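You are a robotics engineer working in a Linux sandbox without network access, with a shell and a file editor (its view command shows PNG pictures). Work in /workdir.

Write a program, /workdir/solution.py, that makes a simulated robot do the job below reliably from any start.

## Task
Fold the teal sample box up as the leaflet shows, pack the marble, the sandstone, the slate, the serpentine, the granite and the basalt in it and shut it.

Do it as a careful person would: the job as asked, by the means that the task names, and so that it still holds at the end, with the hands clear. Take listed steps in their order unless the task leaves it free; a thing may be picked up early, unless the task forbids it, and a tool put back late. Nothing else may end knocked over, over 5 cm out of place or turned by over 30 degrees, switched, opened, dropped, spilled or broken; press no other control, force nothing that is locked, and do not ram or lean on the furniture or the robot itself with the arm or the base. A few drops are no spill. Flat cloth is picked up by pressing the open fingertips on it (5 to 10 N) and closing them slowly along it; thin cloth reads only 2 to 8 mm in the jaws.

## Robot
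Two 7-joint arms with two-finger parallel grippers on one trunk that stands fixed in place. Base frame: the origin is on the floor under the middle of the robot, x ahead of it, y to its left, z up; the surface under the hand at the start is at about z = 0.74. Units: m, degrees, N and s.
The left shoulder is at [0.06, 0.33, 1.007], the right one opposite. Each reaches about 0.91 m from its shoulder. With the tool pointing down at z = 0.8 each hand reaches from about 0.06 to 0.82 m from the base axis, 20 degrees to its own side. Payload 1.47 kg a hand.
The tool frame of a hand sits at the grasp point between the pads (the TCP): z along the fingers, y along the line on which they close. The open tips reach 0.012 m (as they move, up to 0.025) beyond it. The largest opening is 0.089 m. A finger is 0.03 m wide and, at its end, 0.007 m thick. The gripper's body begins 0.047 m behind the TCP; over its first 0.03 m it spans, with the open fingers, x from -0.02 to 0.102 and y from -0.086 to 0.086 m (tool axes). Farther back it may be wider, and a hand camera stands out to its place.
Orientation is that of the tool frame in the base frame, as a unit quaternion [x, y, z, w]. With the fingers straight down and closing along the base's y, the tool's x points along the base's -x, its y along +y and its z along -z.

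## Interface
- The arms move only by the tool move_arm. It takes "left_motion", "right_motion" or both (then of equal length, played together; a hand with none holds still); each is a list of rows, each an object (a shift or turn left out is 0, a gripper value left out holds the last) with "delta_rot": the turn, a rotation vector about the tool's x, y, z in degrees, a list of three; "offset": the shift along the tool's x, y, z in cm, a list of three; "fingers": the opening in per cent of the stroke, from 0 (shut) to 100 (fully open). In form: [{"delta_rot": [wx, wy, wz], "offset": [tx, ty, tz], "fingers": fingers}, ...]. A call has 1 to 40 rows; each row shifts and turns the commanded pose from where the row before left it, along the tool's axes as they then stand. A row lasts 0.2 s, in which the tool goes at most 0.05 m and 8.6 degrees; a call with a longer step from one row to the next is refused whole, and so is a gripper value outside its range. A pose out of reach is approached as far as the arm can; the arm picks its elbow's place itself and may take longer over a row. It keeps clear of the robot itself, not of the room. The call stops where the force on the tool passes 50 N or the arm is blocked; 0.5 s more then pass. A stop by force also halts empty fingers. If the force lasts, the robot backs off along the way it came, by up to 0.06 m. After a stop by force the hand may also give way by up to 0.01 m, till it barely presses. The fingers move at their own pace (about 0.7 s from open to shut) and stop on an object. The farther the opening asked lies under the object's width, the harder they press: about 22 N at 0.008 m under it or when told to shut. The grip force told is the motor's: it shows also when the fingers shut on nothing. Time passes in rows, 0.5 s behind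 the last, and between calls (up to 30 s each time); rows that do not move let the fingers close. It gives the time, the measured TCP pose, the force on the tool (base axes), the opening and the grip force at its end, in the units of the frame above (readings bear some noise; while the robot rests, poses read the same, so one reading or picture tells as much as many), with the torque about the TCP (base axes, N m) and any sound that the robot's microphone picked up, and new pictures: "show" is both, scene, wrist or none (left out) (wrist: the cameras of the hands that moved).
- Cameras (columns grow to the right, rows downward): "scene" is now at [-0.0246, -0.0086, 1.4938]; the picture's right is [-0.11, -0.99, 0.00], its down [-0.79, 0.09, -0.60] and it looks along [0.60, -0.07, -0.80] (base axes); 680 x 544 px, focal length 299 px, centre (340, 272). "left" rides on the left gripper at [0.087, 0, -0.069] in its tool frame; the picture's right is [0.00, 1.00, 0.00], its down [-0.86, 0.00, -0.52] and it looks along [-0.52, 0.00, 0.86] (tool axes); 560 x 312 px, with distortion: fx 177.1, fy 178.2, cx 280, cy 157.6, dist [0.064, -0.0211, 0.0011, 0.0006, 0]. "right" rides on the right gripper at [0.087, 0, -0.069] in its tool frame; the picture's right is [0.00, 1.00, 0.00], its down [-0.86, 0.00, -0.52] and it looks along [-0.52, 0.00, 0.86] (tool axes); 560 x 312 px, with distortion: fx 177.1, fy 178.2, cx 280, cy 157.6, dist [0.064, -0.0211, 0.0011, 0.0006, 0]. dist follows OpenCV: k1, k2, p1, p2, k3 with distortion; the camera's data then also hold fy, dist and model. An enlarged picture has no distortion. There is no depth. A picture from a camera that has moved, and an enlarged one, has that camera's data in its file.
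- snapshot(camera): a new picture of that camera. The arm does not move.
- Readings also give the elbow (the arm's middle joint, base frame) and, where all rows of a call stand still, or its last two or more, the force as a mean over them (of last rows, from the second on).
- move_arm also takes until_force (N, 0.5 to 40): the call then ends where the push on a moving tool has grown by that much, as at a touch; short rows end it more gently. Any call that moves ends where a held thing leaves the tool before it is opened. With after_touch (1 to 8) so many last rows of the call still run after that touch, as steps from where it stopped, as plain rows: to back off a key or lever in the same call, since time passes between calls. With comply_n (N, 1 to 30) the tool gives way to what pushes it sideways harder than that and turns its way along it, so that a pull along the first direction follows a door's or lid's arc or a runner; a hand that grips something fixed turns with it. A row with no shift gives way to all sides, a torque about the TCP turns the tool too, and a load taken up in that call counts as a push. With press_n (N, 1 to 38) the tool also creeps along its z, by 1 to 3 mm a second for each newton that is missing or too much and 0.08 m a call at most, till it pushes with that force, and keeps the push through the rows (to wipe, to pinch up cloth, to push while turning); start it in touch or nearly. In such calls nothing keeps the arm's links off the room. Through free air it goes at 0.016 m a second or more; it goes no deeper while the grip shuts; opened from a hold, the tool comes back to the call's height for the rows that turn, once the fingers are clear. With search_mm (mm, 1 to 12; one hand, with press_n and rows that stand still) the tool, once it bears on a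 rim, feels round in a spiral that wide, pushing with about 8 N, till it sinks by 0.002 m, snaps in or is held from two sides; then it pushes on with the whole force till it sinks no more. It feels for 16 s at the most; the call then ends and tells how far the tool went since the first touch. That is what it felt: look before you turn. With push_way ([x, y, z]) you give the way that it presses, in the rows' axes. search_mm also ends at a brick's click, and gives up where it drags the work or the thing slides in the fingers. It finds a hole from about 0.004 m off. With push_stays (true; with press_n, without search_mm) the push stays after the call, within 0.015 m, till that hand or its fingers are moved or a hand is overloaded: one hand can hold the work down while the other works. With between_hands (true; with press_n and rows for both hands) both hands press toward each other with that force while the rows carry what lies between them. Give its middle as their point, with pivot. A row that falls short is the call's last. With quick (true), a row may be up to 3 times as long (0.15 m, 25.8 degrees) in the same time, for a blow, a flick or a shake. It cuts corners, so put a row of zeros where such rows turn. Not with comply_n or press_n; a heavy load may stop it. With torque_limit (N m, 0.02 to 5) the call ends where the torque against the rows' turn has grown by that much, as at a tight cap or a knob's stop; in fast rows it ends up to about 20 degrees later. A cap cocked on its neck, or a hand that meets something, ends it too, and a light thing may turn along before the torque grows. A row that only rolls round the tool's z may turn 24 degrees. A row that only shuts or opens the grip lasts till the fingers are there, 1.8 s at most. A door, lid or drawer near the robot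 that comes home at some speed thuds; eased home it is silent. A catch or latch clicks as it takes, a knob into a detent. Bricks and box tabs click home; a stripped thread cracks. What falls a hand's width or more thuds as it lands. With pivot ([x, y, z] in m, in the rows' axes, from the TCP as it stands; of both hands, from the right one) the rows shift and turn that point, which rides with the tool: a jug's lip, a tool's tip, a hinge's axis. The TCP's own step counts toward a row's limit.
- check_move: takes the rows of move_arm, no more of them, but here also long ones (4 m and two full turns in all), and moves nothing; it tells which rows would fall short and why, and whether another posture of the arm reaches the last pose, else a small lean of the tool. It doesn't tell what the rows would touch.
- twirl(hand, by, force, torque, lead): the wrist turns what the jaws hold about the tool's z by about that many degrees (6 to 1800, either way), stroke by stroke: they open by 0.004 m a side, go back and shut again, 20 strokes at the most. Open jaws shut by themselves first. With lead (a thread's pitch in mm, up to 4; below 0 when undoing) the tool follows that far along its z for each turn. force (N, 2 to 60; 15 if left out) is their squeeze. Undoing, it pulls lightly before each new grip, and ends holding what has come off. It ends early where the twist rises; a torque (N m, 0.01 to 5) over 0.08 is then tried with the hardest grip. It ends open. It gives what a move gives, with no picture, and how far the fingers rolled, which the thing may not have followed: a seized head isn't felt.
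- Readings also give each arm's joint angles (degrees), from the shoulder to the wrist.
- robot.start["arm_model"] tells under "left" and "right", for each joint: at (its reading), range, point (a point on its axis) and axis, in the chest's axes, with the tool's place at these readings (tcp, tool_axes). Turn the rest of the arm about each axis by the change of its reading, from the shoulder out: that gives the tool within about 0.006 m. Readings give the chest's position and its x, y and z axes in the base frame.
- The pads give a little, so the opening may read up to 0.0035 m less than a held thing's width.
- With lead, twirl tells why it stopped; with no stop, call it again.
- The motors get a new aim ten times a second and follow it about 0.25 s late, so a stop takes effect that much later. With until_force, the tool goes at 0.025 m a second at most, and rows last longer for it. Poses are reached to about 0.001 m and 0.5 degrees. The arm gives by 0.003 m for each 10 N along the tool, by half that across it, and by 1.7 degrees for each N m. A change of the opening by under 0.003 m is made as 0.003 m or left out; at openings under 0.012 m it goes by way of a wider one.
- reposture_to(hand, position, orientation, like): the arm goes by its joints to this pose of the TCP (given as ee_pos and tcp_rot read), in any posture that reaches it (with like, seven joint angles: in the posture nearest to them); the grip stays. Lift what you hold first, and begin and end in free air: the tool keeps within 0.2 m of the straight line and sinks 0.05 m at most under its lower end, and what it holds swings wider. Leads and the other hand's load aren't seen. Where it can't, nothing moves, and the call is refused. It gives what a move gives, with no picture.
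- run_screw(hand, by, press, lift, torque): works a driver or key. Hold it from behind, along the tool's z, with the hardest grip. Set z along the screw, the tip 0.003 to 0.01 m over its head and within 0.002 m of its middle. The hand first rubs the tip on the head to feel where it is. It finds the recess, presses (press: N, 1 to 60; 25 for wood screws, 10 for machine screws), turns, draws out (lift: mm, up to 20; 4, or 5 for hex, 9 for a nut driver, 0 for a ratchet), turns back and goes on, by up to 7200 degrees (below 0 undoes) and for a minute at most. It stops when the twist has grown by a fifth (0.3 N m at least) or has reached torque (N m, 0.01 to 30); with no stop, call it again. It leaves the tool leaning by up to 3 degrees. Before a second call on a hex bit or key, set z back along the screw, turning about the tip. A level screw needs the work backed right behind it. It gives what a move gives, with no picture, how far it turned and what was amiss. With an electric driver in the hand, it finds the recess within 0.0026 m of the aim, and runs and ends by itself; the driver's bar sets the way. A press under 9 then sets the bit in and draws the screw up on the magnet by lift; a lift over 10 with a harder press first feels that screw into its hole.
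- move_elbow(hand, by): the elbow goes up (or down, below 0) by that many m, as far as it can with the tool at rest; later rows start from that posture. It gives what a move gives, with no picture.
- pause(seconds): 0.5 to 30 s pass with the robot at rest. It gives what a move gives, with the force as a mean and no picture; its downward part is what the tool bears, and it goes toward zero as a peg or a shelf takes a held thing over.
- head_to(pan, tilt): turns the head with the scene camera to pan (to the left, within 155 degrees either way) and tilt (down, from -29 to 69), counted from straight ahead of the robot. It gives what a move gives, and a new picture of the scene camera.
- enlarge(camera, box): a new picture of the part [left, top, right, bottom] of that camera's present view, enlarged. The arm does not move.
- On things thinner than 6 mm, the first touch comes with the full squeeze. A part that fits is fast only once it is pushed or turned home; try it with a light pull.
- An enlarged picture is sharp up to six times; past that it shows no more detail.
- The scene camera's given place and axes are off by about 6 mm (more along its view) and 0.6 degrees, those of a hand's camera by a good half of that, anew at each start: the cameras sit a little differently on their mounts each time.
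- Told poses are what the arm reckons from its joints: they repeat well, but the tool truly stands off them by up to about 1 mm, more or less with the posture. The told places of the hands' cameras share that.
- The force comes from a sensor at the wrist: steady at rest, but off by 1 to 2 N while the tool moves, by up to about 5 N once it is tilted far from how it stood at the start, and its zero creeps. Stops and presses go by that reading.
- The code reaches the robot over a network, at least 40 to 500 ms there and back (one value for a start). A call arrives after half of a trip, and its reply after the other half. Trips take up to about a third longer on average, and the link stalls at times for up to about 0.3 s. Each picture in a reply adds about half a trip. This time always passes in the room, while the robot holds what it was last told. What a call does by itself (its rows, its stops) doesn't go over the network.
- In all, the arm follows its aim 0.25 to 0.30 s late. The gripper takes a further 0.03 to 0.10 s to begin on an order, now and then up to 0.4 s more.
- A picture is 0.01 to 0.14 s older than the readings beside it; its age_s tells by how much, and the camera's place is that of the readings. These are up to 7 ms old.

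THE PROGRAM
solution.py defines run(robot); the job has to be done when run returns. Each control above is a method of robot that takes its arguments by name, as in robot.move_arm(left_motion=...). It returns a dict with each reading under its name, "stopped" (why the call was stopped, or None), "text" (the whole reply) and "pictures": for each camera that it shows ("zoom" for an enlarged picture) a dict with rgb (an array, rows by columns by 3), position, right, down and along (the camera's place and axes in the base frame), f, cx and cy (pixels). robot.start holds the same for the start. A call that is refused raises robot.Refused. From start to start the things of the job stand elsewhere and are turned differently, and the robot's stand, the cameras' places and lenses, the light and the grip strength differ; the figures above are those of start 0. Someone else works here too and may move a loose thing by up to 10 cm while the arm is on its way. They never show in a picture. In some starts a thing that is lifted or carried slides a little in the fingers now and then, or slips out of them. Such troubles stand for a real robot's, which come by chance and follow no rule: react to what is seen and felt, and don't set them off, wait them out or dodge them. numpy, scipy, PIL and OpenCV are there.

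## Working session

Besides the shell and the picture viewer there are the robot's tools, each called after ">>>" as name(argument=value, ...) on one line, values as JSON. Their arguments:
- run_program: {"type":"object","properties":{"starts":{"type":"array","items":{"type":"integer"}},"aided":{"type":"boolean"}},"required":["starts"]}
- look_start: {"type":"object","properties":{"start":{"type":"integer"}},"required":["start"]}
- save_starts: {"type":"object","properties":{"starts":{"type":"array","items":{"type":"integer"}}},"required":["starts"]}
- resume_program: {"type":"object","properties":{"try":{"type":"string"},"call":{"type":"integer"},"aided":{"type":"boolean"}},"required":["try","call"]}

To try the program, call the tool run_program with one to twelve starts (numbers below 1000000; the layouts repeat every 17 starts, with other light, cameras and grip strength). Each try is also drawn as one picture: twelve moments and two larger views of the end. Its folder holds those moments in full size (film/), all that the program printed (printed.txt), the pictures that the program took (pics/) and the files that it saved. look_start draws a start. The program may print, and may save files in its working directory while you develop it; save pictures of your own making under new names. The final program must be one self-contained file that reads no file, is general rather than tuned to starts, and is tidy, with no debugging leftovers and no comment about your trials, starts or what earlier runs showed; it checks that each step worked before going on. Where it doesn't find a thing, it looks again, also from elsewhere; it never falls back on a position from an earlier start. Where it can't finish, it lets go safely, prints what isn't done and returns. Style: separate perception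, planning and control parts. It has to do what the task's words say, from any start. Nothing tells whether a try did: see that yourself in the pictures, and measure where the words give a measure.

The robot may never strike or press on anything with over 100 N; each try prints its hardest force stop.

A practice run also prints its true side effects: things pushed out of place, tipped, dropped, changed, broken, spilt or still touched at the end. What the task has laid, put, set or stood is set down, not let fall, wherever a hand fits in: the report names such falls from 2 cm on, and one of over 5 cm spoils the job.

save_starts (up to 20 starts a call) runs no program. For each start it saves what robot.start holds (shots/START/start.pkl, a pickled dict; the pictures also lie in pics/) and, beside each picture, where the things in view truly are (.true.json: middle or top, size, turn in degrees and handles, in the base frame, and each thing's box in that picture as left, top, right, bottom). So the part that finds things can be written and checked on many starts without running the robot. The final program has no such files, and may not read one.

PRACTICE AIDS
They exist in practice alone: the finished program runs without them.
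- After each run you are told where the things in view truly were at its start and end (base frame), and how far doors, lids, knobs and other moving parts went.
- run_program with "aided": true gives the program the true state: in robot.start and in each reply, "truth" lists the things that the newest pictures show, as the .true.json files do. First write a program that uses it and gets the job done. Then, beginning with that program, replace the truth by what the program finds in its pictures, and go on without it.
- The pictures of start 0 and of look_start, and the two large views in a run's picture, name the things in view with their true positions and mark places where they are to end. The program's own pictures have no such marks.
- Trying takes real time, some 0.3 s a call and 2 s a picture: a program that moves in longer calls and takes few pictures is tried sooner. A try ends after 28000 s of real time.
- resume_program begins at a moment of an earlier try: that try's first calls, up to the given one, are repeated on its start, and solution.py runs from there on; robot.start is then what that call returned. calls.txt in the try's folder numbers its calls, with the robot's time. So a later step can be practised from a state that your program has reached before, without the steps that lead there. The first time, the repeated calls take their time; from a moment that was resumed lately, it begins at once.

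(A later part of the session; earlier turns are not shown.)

```bash
cd /workdir && cat src/d_plan.py
```

```text
# ======================================================================================================================
# Planning
# ======================================================================================================================

Pose = namedtuple("Pose", "place axes opening")
Grip = namedtuple("Grip", "effort hand width sense lean opening")

FULL_GAP, FINGER_HALF, FINGER_BACK = 88.8, 15.5, 13.5
SHOULDER, WRIST_BACK, WRIST_OFFSET, ARM_SPAN = np.array([60.0, 330.0, 1007.0]), 247.0, 76.0, 641.0

# The outer four places are filled with the fingers at the stone's ends, then the middle two with them at its sides.
# The last stone is lowered farther back and slid forward, as there is no room for a finger in front of its place.
OUTER_SLOTS = ((26, 61), (26, -61), (-23, -61), (-23, 61))
MIDDLE_SLOTS = ((-19, 0), (29, 0))
LAST_SLIDE = 9

# Where a side is held to tip the box over either end: u, w and the hand's lean.
PITCH_GRIP = {FRONT: (0, 18, -20), BACK: (30, 36, 55)}


def tip_depth(gap):
    """How far the fingertips reach beyond the TCP at this opening."""
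    return np.sqrt(55 ** 2 - (gap / 2 - 9) ** 2) - 29.3


def tool_axes(fingers, camera):
    """The tool's axes, from the way that the fingers point and the side that the camera is on."""
    z = unit(fingers)
    x = unit(camera - (z @ camera) * z)
    return np.column_stack([x, np.cross(z, x), z])


def outward(s, tilt=0):
    """Closing along u, with the camera, and by the tilt the wrist, toward side s."""
    return tool_axes((0, -s * sin(tilt), -cos(tilt)), (0, s, 0))


def leaning(lean):
    """Closing along v, with the camera toward the lid and the wrist leaning toward the front."""
    return tool_axes((sin(lean), 0, -cos(lean)), (1, 0, 0))


def tip_pose(frame, point, axes, gap=0, opening=None, x=0):
    """The pose that has the middle between the fingertips, or their edge at x, at a point of the frame."""
    axes = frame.axes @ axes
    return Pose(frame.point(*point) - axes @ (x, 0, tip_depth(gap)), axes, gap if opening is None else opening)


def raised(pose, height):
    return pose._replace(place=pose.place + height * UP)


def lifted(pose, level):
    """The pose raised till the fingertips are not under that level."""
    return raised(pose, max(0, level - pose.place[2] - tip_depth(0) * pose.axes[2, 2]))


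def park_pose(s):
    return Pose(np.array([360.0, s * 470.0, 1000.0]), leaning(0), 0)


def between(first, second, share):
    twist = Rotation.from_matrix(first.axes.T @ second.axes).as_rotvec()
    return Pose(first.place + share * (second.place - first.place),
                first.axes @ Rotation.from_rotvec(share * twist).as_matrix(), second.opening)


def by_stroke(strokes):
    """From each hand's strokes, the hands' paths for each stroke."""
    return [dict(zip(strokes, paths)) for paths in zip(*strokes.values())]


def strain(s, pose):
    """How near the pose lies to the arm's limits, which are at 1."""
    camera, fingers = pose.axes[:, 0], pose.axes[:, 2]
    arm = pose.place - WRIST_BACK * fingers - SHOULDER * (1, s, 1)
    across = arm - (arm @ fingers) * fingers
    span = np.hypot(np.linalg.norm(across) - WRIST_OFFSET, arm @ fingers)
    roll = np.degrees(np.arccos(np.clip(min(unit(across) @ camera, 0.9 * camera[0]), -1, 1)))
    return max(1 - (ARM_SPAN - span) / 90, (roll - 100) / 70, (300 - span) / 100, 0)


def clearance(poses, gap, points, held=None):
    """The least distance from the points to the hand, and to the stone that it holds, at these poses."""
    half, tip = gap / 2, tip_depth(gap)
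    body = max(52, half + 42)
    blocks = [(-FINGER_HALF, half, tip - 40, FINGER_HALF, half + 7, tip), (-8, half, tip - 40, 8, half + FINGER_BACK, tip - 8),
              (-FINGER_HALF, 0, tip - 52, FINGER_HALF, half + 20, tip - 40), (-FINGER_HALF, 0, -47, FINGER_HALF, body, tip - 52),
              (-20, 0, -150, 30, body, -47), (30, 0, -101, 106, 25, -66), (-57, 0, -123, -20, 35, -83), (-50, 0, -260, 50, 50, -123)]
    if held:
        blocks.append((-held / 2, 0, tip - 14, held / 2, half, tip + 6))
    low, high = np.split(np.array(blocks)[:, None], 2, axis=2)
    least = 100.0
    for pose in poses:
        local = (points - pose.place) @ pose.axes
        local[:, 1] = np.abs(local[:, 1])
        local = local[np.all((local > (-160, -1, -360)) & (local < (210, 190, 130)), axis=1)]
        outside = np.maximum(low - local, local - high)
        distances = np.linalg.norm(np.maximum(outside, 0), axis=2) + np.minimum(outside.max(2), 0)
        least = distances.min(initial=least)
    return least


def awkwardness(s, poses, gap, points, room=10):
    """The strain of the poses, and more for each mm by which the hand has less than that room."""
    return max(strain(s, pose) for pose in poses) + 0.25 * max(0, room - clearance(poses, gap, points))


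def card_points(box):
    """Points all over the panels other than the floor."""
    grid = np.mgrid[-176:284:7, -161:162:7].reshape(2, -1).T
    flat = np.vstack([grid, MODEL.points])
    owner = np.r_[MODEL.panel_at(grid), MODEL.owner]
    flat, owner = flat[owner > 0], owner[owner > 0]
    axes, shifts = (part[owner] for part in box.placements())
    return np.einsum("nij,nj->ni", axes, np.column_stack([flat, np.full(len(flat), CARD / 2)])) + shifts


def stone_points(stones):
    grid = np.mgrid[-0.5:0.5:9j, -0.5:0.5:7j, 0.4:1:2j].reshape(3, -1).T
    return np.vstack([np.zeros((0, 3))] + [stone.origin + (grid * stone.size) @ stone.axes.T for stone in stones])


def floor_corners(box):
    return box.corners(["floor"])


def slide_path(box, place, grip):
    """Takes a hand that holds the box along with it to another place."""
    path = []
    for share in np.linspace(0, 1, 9):
        swing = turn(UP, share * (place.yaw - box.yaw))
        middle = box.origin + share * (place.origin - box.origin)
        path.append(Pose(middle + swing @ (grip.place - box.origin), swing @ grip.axes, grip.opening))
    return path


def calibration_poses(box, s):
    """Three poses out of which a hand's camera sees the whole flat blank, each from another side."""
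    middle = Frame(box.point(50, 0, 0), 0)
    return [Pose(middle.point(*place), axes, FULL_GAP) for place, axes in (
        ((-30, s * 70, 240), outward(s)), ((-20, s * 120, 220), tool_axes((0, -s * sin(25), -cos(25)), (1, 0, 0))),
        ((-90, 0, 240), tool_axes((sin(15), 0, -cos(15)), (0, -s, 0))))]


# ---- Sides and ears --------------------------------------------------------------------------------------------------

def floor_hold(box, s, u, w):
    return tip_pose(box, (u, s * 45, w), outward(s, 12))


def side_finger(box, s, u, v, w):
    """The shut fingers with their narrow face toward the side, their inner edge at v."""
    return tip_pose(box, (u, s * v, w), outward(s), x=-FINGER_HALF)


def side_place(box, s, points):
    """Where along the side the finger has the most room beside the card's edge."""
    return max(range(-50, 51, 10),
               key=lambda u: min(clearance([side_finger(box, s, u, SIDE_EDGE + 5, 0)], 0, points), 10) - abs(u) / 50)


def edge_arc(box, s, u, edge, table):
    """The way of the side's edge as it starts to rise."""
    heights = [0.7, 1.4, 2.1, 2.8, 3.6, 4.6, 6, *np.arange(8, 29, 2.6)]
    return [side_finger(box, s, u, edge - 50 + np.sqrt(50 ** 2 - w * w), table + w) for w in heights]


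def side_strokes(box, s, u, edge, table, top):
    """From under the lifted edge to upright, on to the top angle, and back."""
    hinge = SIDE_HINGE + edge - SIDE_EDGE

    def against(angle, radius):
        return side_finger(box, s, u, hinge + radius * cos(angle) + 1.5 * sin(angle),
                           table + 1.5 + radius * sin(angle) - 1.5 * cos(angle))

    up = [side_finger(box, s, u, hinge + 55, table + 1.5)] + [
        side_finger(box, s, u, hinge + 51 * cos(angle) + 1.5 * sin(angle), table + 1.5 + 48 * (sin(angle) - sin(14)))
        for angle in range(14, 91, 4)]
    over = [against(angle, 40) for angle in np.linspace(100, top, 12)]
    back = [against(angle, 41) for angle in np.linspace(top - 10, 90, 7)] + [side_finger(box, s, u, 140, 42)]
    return up, over, back


def side_grip(box, s, u, w, lean):
    """Over the side wall, astride it, and closing on it."""
    def at(v, rise, gap):
        return tip_pose(box, (u, s * v, w + rise), leaning(lean), gap)

    return at(116, 70 - w, 44), at(116, 0, 44), [at(113.5, 0, 24), at(SIDE_HINGE, 0, 12)] + [at(SIDE_HINGE, 0, 0)] * 2


def ear_strokes(box, s, end, pinch):
    """Down beside the ear, round with it till it lies along the side, pinching the two together, and away."""
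    def at(inward, along, gap, w=8, swing=90):
        middle = (EAR_HINGE[end] - end * along, s * (SIDE_HINGE - inward), w) + gap / 2 * np.array(
            [-end * cos(swing), s * sin(swing), 0])
        return tip_pose(box, middle, turn(UP, end * s * (90 - swing)) @ leaning(0), gap)

    def pushing(angle, w=8):
        swing = np.clip(angle + 10, 10, 90)
        inward = 45 * sin(angle) - 1.5 * cos(angle) - 7 * sin(swing) - FINGER_HALF * cos(swing)
        along = -45 * cos(angle) - 1.5 * sin(angle) + 7 * cos(swing) - FINGER_HALF * sin(swing)
        return at(inward, along, np.interp(angle, (50, 85), (0, 54)), w, swing)

    rest = min(box.folds[f"{HAND[s]} {END[end]} ear"], -13)
    down = [pushing(rest - 14, w) for w in (70, 22)]
    sweep = [pushing(rest - 6, 20)] + [pushing(angle) for angle in np.linspace(rest - 3, 90, 14)]
    sweep += [at(42, -6, 56), at(39, 5, 52), at(35, 14, 42), at(28, 21, 32)]
    squeeze = [at(21, 26, 22.5)] + [at(pinch - 1.5, 30, pinch)] * 2
    away = [at(28, 21, 36), at(39, 5, 54), at(42, -15, 56), at(42, -25, 56), at(42, -25, 56, 85)]
    return down, sweep, squeeze, away


# ---- Front and back wall ---------------------------------------------------------------------------------------------

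def pitch_path(box, s, end, top):
    """Tips the box, held by a side, up over one end's hinge, so that the table bends that crease."""
    hinge, grip = box.point(end * WALL_HINGE, 0, CARD / 2), side_grip(box, s, *PITCH_GRIP[end])[2][-1]
    path = []
    for angle in np.linspace(0, top, int(top / 5) + 1):
        tilt = turn(box.axes[:, 1], end * angle)
        path.append(Pose(hinge + tilt @ (grip.place - hinge) + min(1, angle / 10) * UP, tilt @ grip.axes, grip.opening))
    return path


def path_strain(s, path):
    return max(strain(s, pose) for pose in path)


def place_within_reach(box, table):
    """The box drawn toward the robot, over the ground that its front flap has left, as far as its back needs."""
    def cost(place):
        ears = max(path_strain(s, ear_strokes(place, s, BACK, 18)[0]) for s in HAND)
        pitch = min(path_strain(s, pitch_path(place, s, BACK, 95)) for s in HAND)
        return max(ears, pitch, 0.6)

    places = [box.but(box.point(-pull, 0, 0)) for pull in range(15, 131, 5)]
    return min([box] + [place for place in places if table.margin(floor_corners(place)).min() > 12], key=cost)


def roll_strokes(box, s):
    """Down before the front flap, up with it till it stands, and over its top till the inner wall hangs inside."""
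    outline = np.array([(7, 0), (-7, 0), (FINGER_BACK, 8), (-FINGER_BACK, 8)])

    def at(u, w):
        return tip_pose(box, (u, s * 30, w), outward(s, 15), x=FINGER_HALF)

    def pushing(angle):
        top = min(90, angle - min(12, angle / 2))
        radius, normal = 30 + 6 * min(1, angle / 90), np.array([-cos(angle), sin(angle)])
        touch = np.array([-WALL_HINGE + 7.5 * sin(top) + radius * sin(angle), 52 + 7.5 * cos(top) + radius * cos(angle)])
        return at(*(touch + normal * (1.5 + np.max(outline @ -normal)) - (2 * np.clip((angle - 50) / 40, 0, 1), 0)))

    rest = min(box.folds["front wall"], 30)
    up = [at(-WALL_HINGE - FINGER_BACK - 107 * cos(angle) - 1.5 * sin(angle), max(107 * sin(angle) - 23, 5))
          for angle in np.linspace(rest, 88, 17)]
    down = [at(-192, 70), at(-192, max(107 * sin(rest) - 23, 5))]
    return down, up, [pushing(angle) for angle in range(5, 161, 5)], [at(-30, 14), at(-24, 7)]


def pinch_strokes(box, s):
    """Astride the doubled front wall, squeezing its foot with a little rocking, off it again and onto its top."""
    def at(u, w, gap, opening=None, lean=0):
        return tip_pose(box, (u, s * 78, w), tool_axes((sin(lean), 0, -cos(lean)), (0, s, 0)), gap, opening)

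    down = [at(-51, 80, 52), at(-51, 15, 52), at(-50, 6, 52)]
    squeeze = [at(-52, 6, 36)] * 3 + [at(-55, 6, 24, 22)] * 4 + [at(-58, 6, 18, 0)] * 6 + [at(-59, 6, 16, 0)] * 6
    rock = [at(-59, 7, 16, 0, 5)] * 6 + [at(-59, 7.5, 16, 0, 8)] * 4 + [at(-59, 6, 16, 0)] * 6
    off = [at(-62.5, 7, 12)] * 3 + [at(-62.5, 7, 20)] * 3
    onto = [at(-62.5, 65, 20)] + [at(-60, 65, 0)] * 3 + [at(-60, 57, 0)]
    return down, squeeze, rock, off, onto


# ---- Stones ----------------------------------------------------------------------------------------------------------

def stone_pose(stone, grip, w, opening=None):
    """The grip on the stone, with the fingertips w above its foot. A leaning hand reaches farther."""
    camera = grip.sense * np.array((0, 1, 0) if grip.width == stone.size[0] else (1, 0, 0))
    tips = w * UP + sin(grip.lean) * (12 * camera + 13 * UP)
    axes = tool_axes(sin(grip.lean) * camera - cos(grip.lean) * UP, camera)
    return tip_pose(stone, tips, axes, grip.width, opening or grip.opening)


def half_turned(stone):
    return stone.but(stone.origin, stone.yaw + 180)


def best_grip(stone, hands, widths, leans, points):
    """The easiest grip on the stone with one of these hands, across one of these widths, at one of these leans."""
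    def rated(grip):
        poses = [stone_pose(stone, grip, w) for w in (6, 30, 60, 170)]
        effort = awkwardness(grip.hand, poses, grip.opening, points, 4)
        return grip._replace(effort=effort + (grip.width + 16 - grip.opening) / 40 + grip.lean / 100)

    return min(rated(Grip(0, s, width, sense, lean, width + spare))
               for s, width, sense, lean, spare in itertools.product(hands, widths, (1, -1), leans, (16, 9)))


def slot_stone(box, slot):
    return Stone(box.point(*slot, CARD), box.yaw + 90)


def carry_path(s, start, end, box, width, points):
    """The lowest way on which the held stone and the hand keep clear, round the lid if need be."""
    first, last = box.local(start.place), box.local(end.place)
    wide = np.sign(first[1]) * max(250, abs(first[1]))
    headings = [np.degrees(np.arctan2(pose.axes[1, 0], pose.axes[0, 0])) for pose in (start, end)]
    options = []
    for rise, via in itertools.product((30, 64, 90, 130, 170), ([], [(last[0], wide)], [(first[0], wide), (last[0], wide)])):
        corners = np.array([first[:2], *via, last[:2]])
        run = np.r_[0, np.cumsum(np.linalg.norm(np.diff(corners, axis=0), axis=1))]
        count = int(max(run[-1] / 30, abs(headings[1] - headings[0]) / 8)) + 2
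        path = [Pose(box.point(*(np.interp(share * run[-1], run, axis) for axis in corners.T), first[2] + rise),
                     turn(UP, min(1, share / 0.8) * (headings[1] - headings[0])) @ start.axes, start.opening)
                for share in np.linspace(0, 1, count)]
        lack = max(0, 8 - clearance(path, width, points, held=STONE_SIZE[:2].sum() - width))
        options.append((lack + 50 * max(0, max(strain(s, pose) for pose in path) - 1), len(options), path))
        if options[-1][0] == 0:
            break
    return min(options)[2]


def free_spot(stone, s, box, table, others):
    """The nearest place on the table where the stone is in nothing's way, or None."""
    shifts = np.mgrid[-300:301:20, -300:301:20, 0:1].reshape(3, -1).T
    places = stone.origin + shifts[np.argsort(np.linalg.norm(shifts, axis=1))]
    free = (table.margin(places) > 70) & (s * box.local(places)[:, 1] > 275)
    for other in others:
        free &= np.linalg.norm(places - other.origin, axis=1) > 105
    for place in places[free]:
        if strain(s, Pose(place + 30 * UP, leaning(0), 0)) < 0.3:
            return Stone([*place[:2], table.height], stone.yaw, stone.size)
    return None


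# ---- Lid -------------------------------------------------------------------------------------------------------------

def on_lid(wall, lid, along, off=0):
    """(u, w) of a point of the lid, along it from its hinge and off it to the inside; both slopes from the table."""
    return np.array([WALL_HINGE + WALL * cos(wall) + along * cos(lid) - off * sin(lid),
                     CARD / 2 + WALL * sin(wall) + along * sin(lid) + off * cos(lid)])


def slope(box):
    """The mean slope of the open back wall and lid."""
    return box.folds["back wall"] + 0.7 * box.folds["lid"]


def wing_strokes(box, s, top):
    """Down behind the wing, up with it till the lid stands, gripping it, folding it in, and letting go."""
    axes = tool_axes((0, -s * sin(20), -cos(20)), (0, -s, 0))
    hinge = on_lid(88, 90, 80)

    def behind(angle, gap, back=0, rise=0):
        u, w = on_lid(angle, angle, 107)
        return tip_pose(box, (u + 1.5 + back - gap / 2, s * 137, w - np.interp(angle, (40, 88), (20, 27)) + rise), axes, gap)

    def holding(angle, gap=3, opening=0, rise=0):
        swing = turn(UP, s * angle)
        return tip_pose(box, (hinge[0], s * WING_HINGE, hinge[1] + rise) + swing @ (0, s * 30, 0), swing @ axes, gap, opening)

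    down = [behind(slope(box), 64, 14, 50), behind(slope(box), 64, 14)]
    up = [behind(angle, np.interp(angle, (40, 88), (64, 24))) for angle in np.linspace(slope(box), 88, 10)]
    grip = [holding(0, 10, 10)] + [holding(0)] * 3
    fold = [holding(angle) for angle in np.linspace(0, top, 16)]
    away = [holding(angle) for angle in np.linspace(top, 62, 7)] + [holding(62, 3, 22)] * 3 + [holding(62, 22, 22, 85)]
    return down, up, grip, fold, away


def tuck_strokes(box, s, top):
    """Down behind the tuck flap, up with it, gripping it, folding it in, and letting go."""
    def axes(lean):
        return tool_axes((sin(lean), 0, -cos(lean)), (0, -s, 0))

    def behind(angle, gap, back=0, rise=0):
        u, w = on_lid(angle, angle, 164)
        lean = np.interp(angle, (45, 65), (10, 0))
        tip = (u + 1.5 + back, s * 20, w - np.interp(angle, (45, 65), (15, 20)) + rise)
        return tip_pose(box, tip - gap / 2 * np.array([cos(lean), 0, sin(lean)]), axes(lean), gap)

    def holding(angle, lean, gap=3, opening=0, radius=16):
        u, w = on_lid(angle, angle, LID - 2)
        return tip_pose(box, (u - radius * sin(lean), s * 20, w + radius * cos(lean)), axes(lean), gap, opening)

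    down = [behind(slope(box), 80, 20, 45), behind(slope(box), 80, 20)]
    up = [behind(angle, np.interp(angle, (45, 65), (80, 30))) for angle in np.linspace(slope(box), 65, 5)]
    grip = [holding(65, 0, 16, 16, 20), holding(65, 0, 6, 6)] + [holding(65, 0)] * 3
    fold = [holding(65 - 15 * share, (top - 40) * share) for share in np.linspace(0, 1, 14)]
    away = [holding(50, lean) for lean in np.linspace(top - 40, 28, 7)] + [holding(50, 28, 3, 26)] * 3
    return down, up, grip, fold, away + [holding(50, 28, 26, 26, 100)]


def lid_corner(box, s, point, lean, wing, back=0, arm=28):
    """Open fingers astride the lid's side edge: one behind the lid, the other holding the wing folded so far."""
    tilt = turn((0, -1, 0), lean)
    on_top = np.array([WING_HINGE - arm, -1.5 - back])
    on_wing = np.array([WING_HINGE + arm * cos(wing) + 1.5 * sin(wing), arm * sin(wing) - 1.5 * cos(wing)])
    across = unit(on_wing - on_top)
    out = np.array([across[1], -across[0]])

    def in_box(flat):
        return tilt @ (-flat[1], s * flat[0], 0)

    middle = (point[0], 0, point[1]) + in_box((on_top + on_wing) / 2 + FINGER_HALF * out)
    return tip_pose(box, middle, tool_axes(tilt @ -UP, in_box(out)), np.linalg.norm(on_wing - on_top))


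def guide_strokes(box, s):
    """Down behind the lid's corner, up with it, forward till the wing is inside the side wall, and letting go."""
    def behind(angle, back=0, rise=0):
        point = on_lid(angle, angle, LID) + (0, rise - np.interp(angle, (45, 90), (18, 40)))
        return lid_corner(box, s, point, np.interp(angle, (45, 75), (12, 0)), 25, back, 32)

    def guiding(lid, wing, back=0):
        return lid_corner(box, s, on_lid(90, lid, np.interp(lid, (115, 150), (80, 76))), min(lid - 90, 28), wing, back)

    down = [behind(slope(box), 18, 55), behind(slope(box), 18)]
    up = [behind(angle) for angle in np.linspace(slope(box), 90, 10)]
    forward = [guiding(90, wing) for wing in (40, 55, 70, 85, 96)]
    forward += [guiding(lid, np.interp(lid, (135, 145), (96, 94))) for lid in range(93, 157, 3)]
    return down, up, forward, [guiding(156, 60), guiding(146, 60, 2), guiding(136, 60, 6), guiding(122, 60, 30)]


def backstop(box, s):
    """Shut fingers down behind the back wall, and up to it."""
    axes = tool_axes((0, -s * sin(40), -cos(40)), (1, 0, 0))
    return [tip_pose(box, point, axes) for point in ((105, s * 20, 150), (105, s * 10, 25), (85, s * 10, 25))]


def tongs(box, s, front, back):
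    """The open fingertips at two points (u, w) a little to side s of the middle."""
    way = unit(back - front)
    u, w = (front + back) / 2
    return tip_pose(box, (u, s * 10, w), tool_axes((way[1], 0, -way[0]), (0, s, 0)), np.linalg.norm(back - front))


def shut_strokes(box, s):
    """Astride the lid's front edge, folding the flap under and lowering it behind the front wall, and pressing home."""
    def astride(gape, flap, rise=0):
        on_flap = on_lid(90, 180 - gape, LID + 23 * cos(flap) + 1.5 * sin(flap), 23 * sin(flap) - 1.5 * cos(flap))
        return tongs(box, s, on_flap + (0, rise), on_lid(90, 180 - gape, 90, -1.5) + (0, rise))

    def pressing(gape, gap, lean):
        on_top = on_lid(90, 180 - gape, 90, -1.5)
        return tongs(box, s, on_top - gap * np.array([cos(lean), sin(lean)]), on_top)

    gape, flap = 180 - box.folds["back wall"] - box.folds["lid"], box.folds["tuck flap"] - 3
    down = [astride(gape, flap, 60), astride(gape, flap, 8)]
    fold = [astride(gape + (26 - gape) * share ** 2, flap + (110 - flap) * share) for share in np.linspace(0.1, 1, 7)]
    fold += [astride(angle, 110) for angle in (23, 20, 17, 15)]
    return down, fold, [pressing(*state) for state in ((14, 48, 14), (12, 58, 8), (8, 62, 4), (3, 62, 0), (-0.7, 62, 0))]


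def closing_place(box, table):
    """Where on the table both hands can best work the lid, clear of the leaflet."""
    leaflet = table.leaflet_points()

    def cost(place):
        there = Box([*place, box.origin[2]], 0, {"back wall": 38})
        reaches = [(s, wing_strokes(there, s, 90)[0] + guide_strokes(there, s)[0]) for s in HAND]
        reaches.append((RIGHT, tuck_strokes(there, RIGHT, 90)[0]))
        effort = max(awkwardness(s, poses, 80, leaflet, 25) for s, poses in reaches)
        overhang = max(0, 24 - table.margin(floor_corners(there)).min())
        return max(effort, 0.6) + overhang / 20 + np.linalg.norm(np.subtract(place, (480, -30))) / 500

    return box.but([*min(itertools.product(range(460, 541, 10), range(-90, 31, 15)), key=cost), box.origin[2]], 0)
```

```bash
cd /workdir && cat src/b_see.py
```

```text
# ======================================================================================================================
# Perception
# ======================================================================================================================

# The stones' colours, as logarithms of red, green and blue relative to the paper of their labels.
STONE_COLOURS = {"marble": (-0.13, -0.16, -0.2), "sandstone": (-0.21, -0.4, -0.78), "slate": (-1.3, -1.33, -1.33),
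                 "serpentine": (-0.69, -0.51, -0.68), "granite": (-0.32, -0.63, -0.74), "basalt": (-0.76, -0.79, -0.78)}

Sighting = namedtuple("Sighting", "stone score colour paper")


def sample(image, pixels):
    """The image's values at these (column, row) places, in the places' shape."""
    flat = np.clip(pixels.reshape(-1, 2), -9, 9999).astype(np.float32)
    rows = np.resize(flat, (len(flat) // 1024 + 1, 1024, 2)) if len(flat) else np.zeros((1, 1, 2), np.float32)
    values = cv2.remap(image, rows, None, cv2.INTER_LINEAR, borderMode=cv2.BORDER_REPLICATE)
    return values.reshape(-1, *image.shape[2:])[:len(flat)].reshape(pixels.shape[:-1] + image.shape[2:])


class View:
    """A picture with its camera. The mount is how far the camera sits off its told place: a shift and a turn."""

    def __init__(self, picture, camera, mount):
        self.camera = camera
        self.rgb = np.asarray(picture["rgb"], np.float32)
        self.size = np.array(self.rgb.shape[1::-1])
        self.told_place = np.array(picture["position"]) * 1000
        told = np.column_stack([picture["right"], picture["down"], picture["along"]])
        self.told_axes = Rotation.from_matrix(told).as_matrix()
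        self.focal = np.array([picture["f"], picture.get("fy", picture["f"])])
        self.centre = np.array([picture["cx"], picture["cy"]]) - 0.5
        self.dist = np.array(picture.get("dist", np.zeros(5)), float)
        self.set_mount(mount)
        red, green, blue = cv2.split(cv2.GaussianBlur(self.rgb, (0, 0), 0.7))
        self.tealness = green - 0.9 * red
        self.teal = np.clip((np.minimum(green, 1.1 * blue) - red) / (green + 15) * 5 - 0.6, 0, 1)

    def set_mount(self, mount):
        self.place = self.told_place + self.told_axes @ mount[:3]
        self.axes = self.told_axes @ turn(mount[3:], 1)

    def project(self, points):
        local = (points - self.place) @ self.axes
        x, y = np.moveaxis(local[..., :2] / np.maximum(local[..., 2:], 1), -1, 0)
        if self.dist.any():
            k1, k2, p1, p2, k3 = self.dist
            r2 = np.minimum(x * x + y * y, 3.5)
            gain = 1 + r2 * (k1 + r2 * (k2 + r2 * k3))
            x, y = (x * gain + 2 * p1 * x * y + p2 * (r2 + 2 * x * x), y * gain + p1 * (r2 + 2 * y * y) + 2 * p2 * x * y)
        return np.stack([x, y], -1) * self.focal + self.centre

    def rays(self, pixels):
        flat = (pixels - self.centre) / self.focal
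        if self.dist.any():
            flat = cv2.undistortPoints(flat.reshape(-1, 1, 2), np.eye(3), self.dist).reshape(-1, 2)
        return np.column_stack([flat, np.ones(len(flat))]) @ self.axes.T

    def on_level(self, pixels, height):
        rays = self.rays(pixels)
        return self.place + rays * ((height - self.place[2]) / np.minimum(rays[:, 2:], -0.05))

    def shows(self, pixels, margin=4):
        return np.all((pixels > margin) & (pixels < self.size - 1 - margin), axis=-1)


class CardModel:
    """Tells what a camera sees of a box: which panel a ray meets, and where teal faces end."""

    SCALE, CORNER = 4, np.array([-190.0, -175.0])

    def __init__(self):
        self.chart = np.full((490 * self.SCALE, 350 * self.SCALE), -1, np.int8)
        points, along, outward, owner = [], [], [], []
        for index, panel in enumerate(PANELS.values()):
            outline = panel.outline
            cells = ((outline - self.CORNER) * self.SCALE - 0.5)[:, ::-1]
            cv2.fillPoly(self.chart, [np.round(cells * 16).astype(np.int32)], index, shift=4)
            sense = np.sign(cv2.contourArea(outline.astype(np.float32), True))
            for first, second in zip(outline, np.roll(outline, -1, axis=0)):
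                length = np.linalg.norm(second - first)
                way = (second - first) / length
                for run in np.linspace(2, length - 2, int(length / 5)):
                    points.append(first + run * way)
                    along.append([*way, 0])
                    outward.append([sense * way[1], -sense * way[0], 0])
                    owner.append(index)
        self.points, self.along, self.outward, self.owner = map(np.array, (points, along, outward, owner))
        self.cut = self.panel_at(self.points + self.outward[:, :2]) < 0

    def panel_at(self, flat):
        cells = np.clip((flat - self.CORNER) * self.SCALE, 0, np.array(self.chart.shape) - 1).astype(int)
        return self.chart[cells[..., 0], cells[..., 1]]

    def cast(self, placements, eye, rays):
        """For each ray, the panel that it meets first (-1 for none), whether on a face, and how far out."""
        axes, shifts = placements
        eyes = np.einsum("pij,pi->pj", axes, eye - shifts)[:, None]
        ways = rays @ axes
        rise = np.where(np.abs(ways[..., 2]) < 1e-6, 1e-6, ways[..., 2])
        near, far = np.sort([-eyes[..., 2] / rise, (CARD - eyes[..., 2]) / rise], axis=0)
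        own = np.arange(len(axes))[:, None]
        face, through = (self.panel_at(eyes[..., :2] + depth[..., None] * ways[..., :2]) == own for depth in (near, far))
        depths = np.where(face, near, np.where(through, (near + far) / 2, np.inf))
        first, each = depths.argmin(0), np.arange(len(rays))
        return np.where(np.isfinite(depths[first, each]), first, -1), face[first, each], depths[first, each]

    def place(self, placements, chosen, heights):
        axes, shifts = (part[self.owner[chosen]] for part in placements)
        return np.einsum("nij,nj->ni", axes, np.column_stack([self.points[chosen], heights])) + shifts

    def outline(self, box, view, panels=None):
        """The visible points where a teal face ends: which, on what face, their pixels and their outward normals."""
        placements = box.placements()
        chosen = np.arange(len(self.points))
        if panels is not None:
            chosen = chosen[np.isin(self.owner, [list(PANELS).index(name) for name in panels])]
        axes, shifts = (part[self.owner[chosen]] for part in placements)
        heights = np.where(np.einsum("ni,ni->n", axes[..., 2], view.place - shifts) > 0, CARD, 0)
        points = self.place(placements, chosen, heights)
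        pixels = view.project(points)
        along, outward = (view.project(points + np.einsum("nij,nj->ni", axes, way[chosen])) - pixels
                          for way in (self.along, self.outward))
        normals = unit(along[:, ::-1] * (1, -1) + 1e-9)
        normals *= np.where(np.sum(normals * outward, 1) > 0, 1, -1)[:, None]
        inner, inner_face, _ = self.cast(placements, view.place, view.rays(pixels - 2.5 * normals))
        outer, outer_face, _ = self.cast(placements, view.place, view.rays(pixels + 1.8 * normals))
        ends = (outer < 0) | (self.cut[chosen] & ~outer_face & (outer == self.owner[chosen]))
        seen = view.shows(pixels) & (inner == self.owner[chosen]) & inner_face & ends
        return chosen[seen], heights[seen], pixels[seen], normals[seen]


MODEL = CardModel()


def find_edges(view, pixels, normals, reach):
    """Where teal ends along each normal, in pixels from the given place, and how clear that edge is (0 to 1)."""
    steps = np.arange(-reach - 1.5, reach + 1.75, 0.5)
    profile = sample(view.tealness, pixels[:, None] + steps[:, None] * normals[:, None])
    drop = (profile[:, :-4] - profile[:, 4:]) / (np.maximum(profile[:, :-4], 0) + 30)
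    steep = profile[:, :-4] - profile[:, 4:]
    best = (steep[:, 1:-1] * (1 - 0.4 * np.abs(steps[3:-3]) / reach)).argmax(1) + 1
    before, peak, after = (steep[np.arange(len(best)), best + k] for k in (-1, 0, 1))
    fine = np.clip((before - after) / np.minimum(2 * (before - 2 * peak + after), -1e-6), -1, 1)
    offsets = steps[2:-2][best] + 0.5 * fine
    behind = sample(view.teal, pixels + (offsets[:, None] - 2.5) * normals)
    return offsets, np.clip(drop[np.arange(len(best)), best] * 5 - 0.4, 0, 1) * np.minimum(2 * behind, 1)


def adjust(make, start, spread, views, reaches):
    """Moves the numbers from which make builds a box (and sets the views' mounts) till its outline fits the views."""
    values, spread = np.array(start, float), np.asarray(spread, float)
    for reach in reaches:
        box = make(values)
        matches = []
        for view in views:
            chosen, heights, pixels, normals = MODEL.outline(box, view)
            offsets, clear = find_edges(view, pixels, normals, reach)
            matches.append((view, chosen, heights, pixels + offsets[:, None] * normals, normals, clear))

        def misses(trial):
            placements = make(trial).placements()
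            return np.concatenate([np.sum((view.project(MODEL.place(placements, chosen, heights)) - found) * normals, 1)
                                   for view, chosen, heights, found, normals, _ in matches])

        miss = misses(values)
        slopes = np.column_stack([(misses(values + step) - miss) * 100 for step in np.diag(spread / 100)])
        clear, change = np.concatenate([match[-1] for match in matches]), np.zeros(len(values))
        for width in (reach, reach / 2, reach / 3):
            weights = clear / (1 + ((miss + slopes @ change) / width) ** 2) ** 2
            change = -np.linalg.solve(slopes.T * weights @ slopes + np.eye(len(values)),
                                      slopes.T @ (weights * miss) + (values - start) / spread)
        values += change * spread
    return make(values), values


def support(box, view, panels=None):
    """For each visible point of the box's outline, how well the view bears it out (0 to 1)."""
    _, _, pixels, normals = MODEL.outline(box, view, panels)
    offsets, clear = find_edges(view, pixels, normals, 3)
    return clear * np.exp(-(offsets / 2) ** 2)


def search_box(box, view, shifts, turns):
    """The place and turn, out of those given, at which the box covers the view's teal best."""
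    _, _, pixels, normals = MODEL.outline(box, view)
    placements, every = box.placements(), max(1, len(pixels) // 120)
    pixels, normals = pixels[::every], normals[::every]
    depths = MODEL.cast(placements, view.place, view.rays(pixels - 2.5 * normals))[2]
    margin = 9 * view.focal[0] / depths[:, None]
    rays = view.rays(np.vstack([pixels - margin * normals, pixels + margin * normals]))
    signs = np.where(MODEL.cast(placements, view.place, rays)[0] < 0, -1.0, 1.0)
    probes = box.local(view.place + rays * np.tile(depths, 2)[:, None])
    soft = cv2.GaussianBlur(view.teal, (0, 0), float(np.median(margin)) / 3)
    origins = box.origin + np.array([(x, y, 0) for x in shifts for y in shifts])
    scores = np.array([sample(soft, view.project(origins[:, None] + probes @ turn(UP, box.yaw + yaw).T)) @ signs
                       for yaw in turns])
    best_turn, best_origin = np.unravel_index(scores.argmax(), scores.shape)
    return box.but(origins[best_origin], box.yaw + turns[best_turn])


def calibrate(box, views, height_doubt):
    """Finds the flat blank and the cameras' mounts together, from views of it out of different poses."""
    cameras = sorted({view.camera for view in views})
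    mount_spread = np.array([4, 4, 8, 0.4, 0.4, 0.4])
    pose_spread = np.repeat([0.5, 0.07], 3)

    def make(values):
        mounts, slips = np.split(values[4:].reshape(-1, 6), [len(cameras)])
        for view, slip in zip(views, slips):
            view.set_mount(mounts[cameras.index(view.camera)] + slip)
        return box.but(values[:3], values[3])

    spread = np.concatenate([[30, 30, height_doubt, 5]] + [mount_spread * (1 if name == "scene" else 0.6) for name in cameras]
                            + [pose_spread * (0.01 if view.camera == "scene" else 1) for view in views])
    start = np.r_[box.origin, box.yaw, np.zeros(len(spread) - 4)]
    box, values = adjust(make, start, spread, views, (12, 8, 5, 3, 2, 2))
    return box, dict(zip(cameras, values[4:].reshape(-1, 6)))
```

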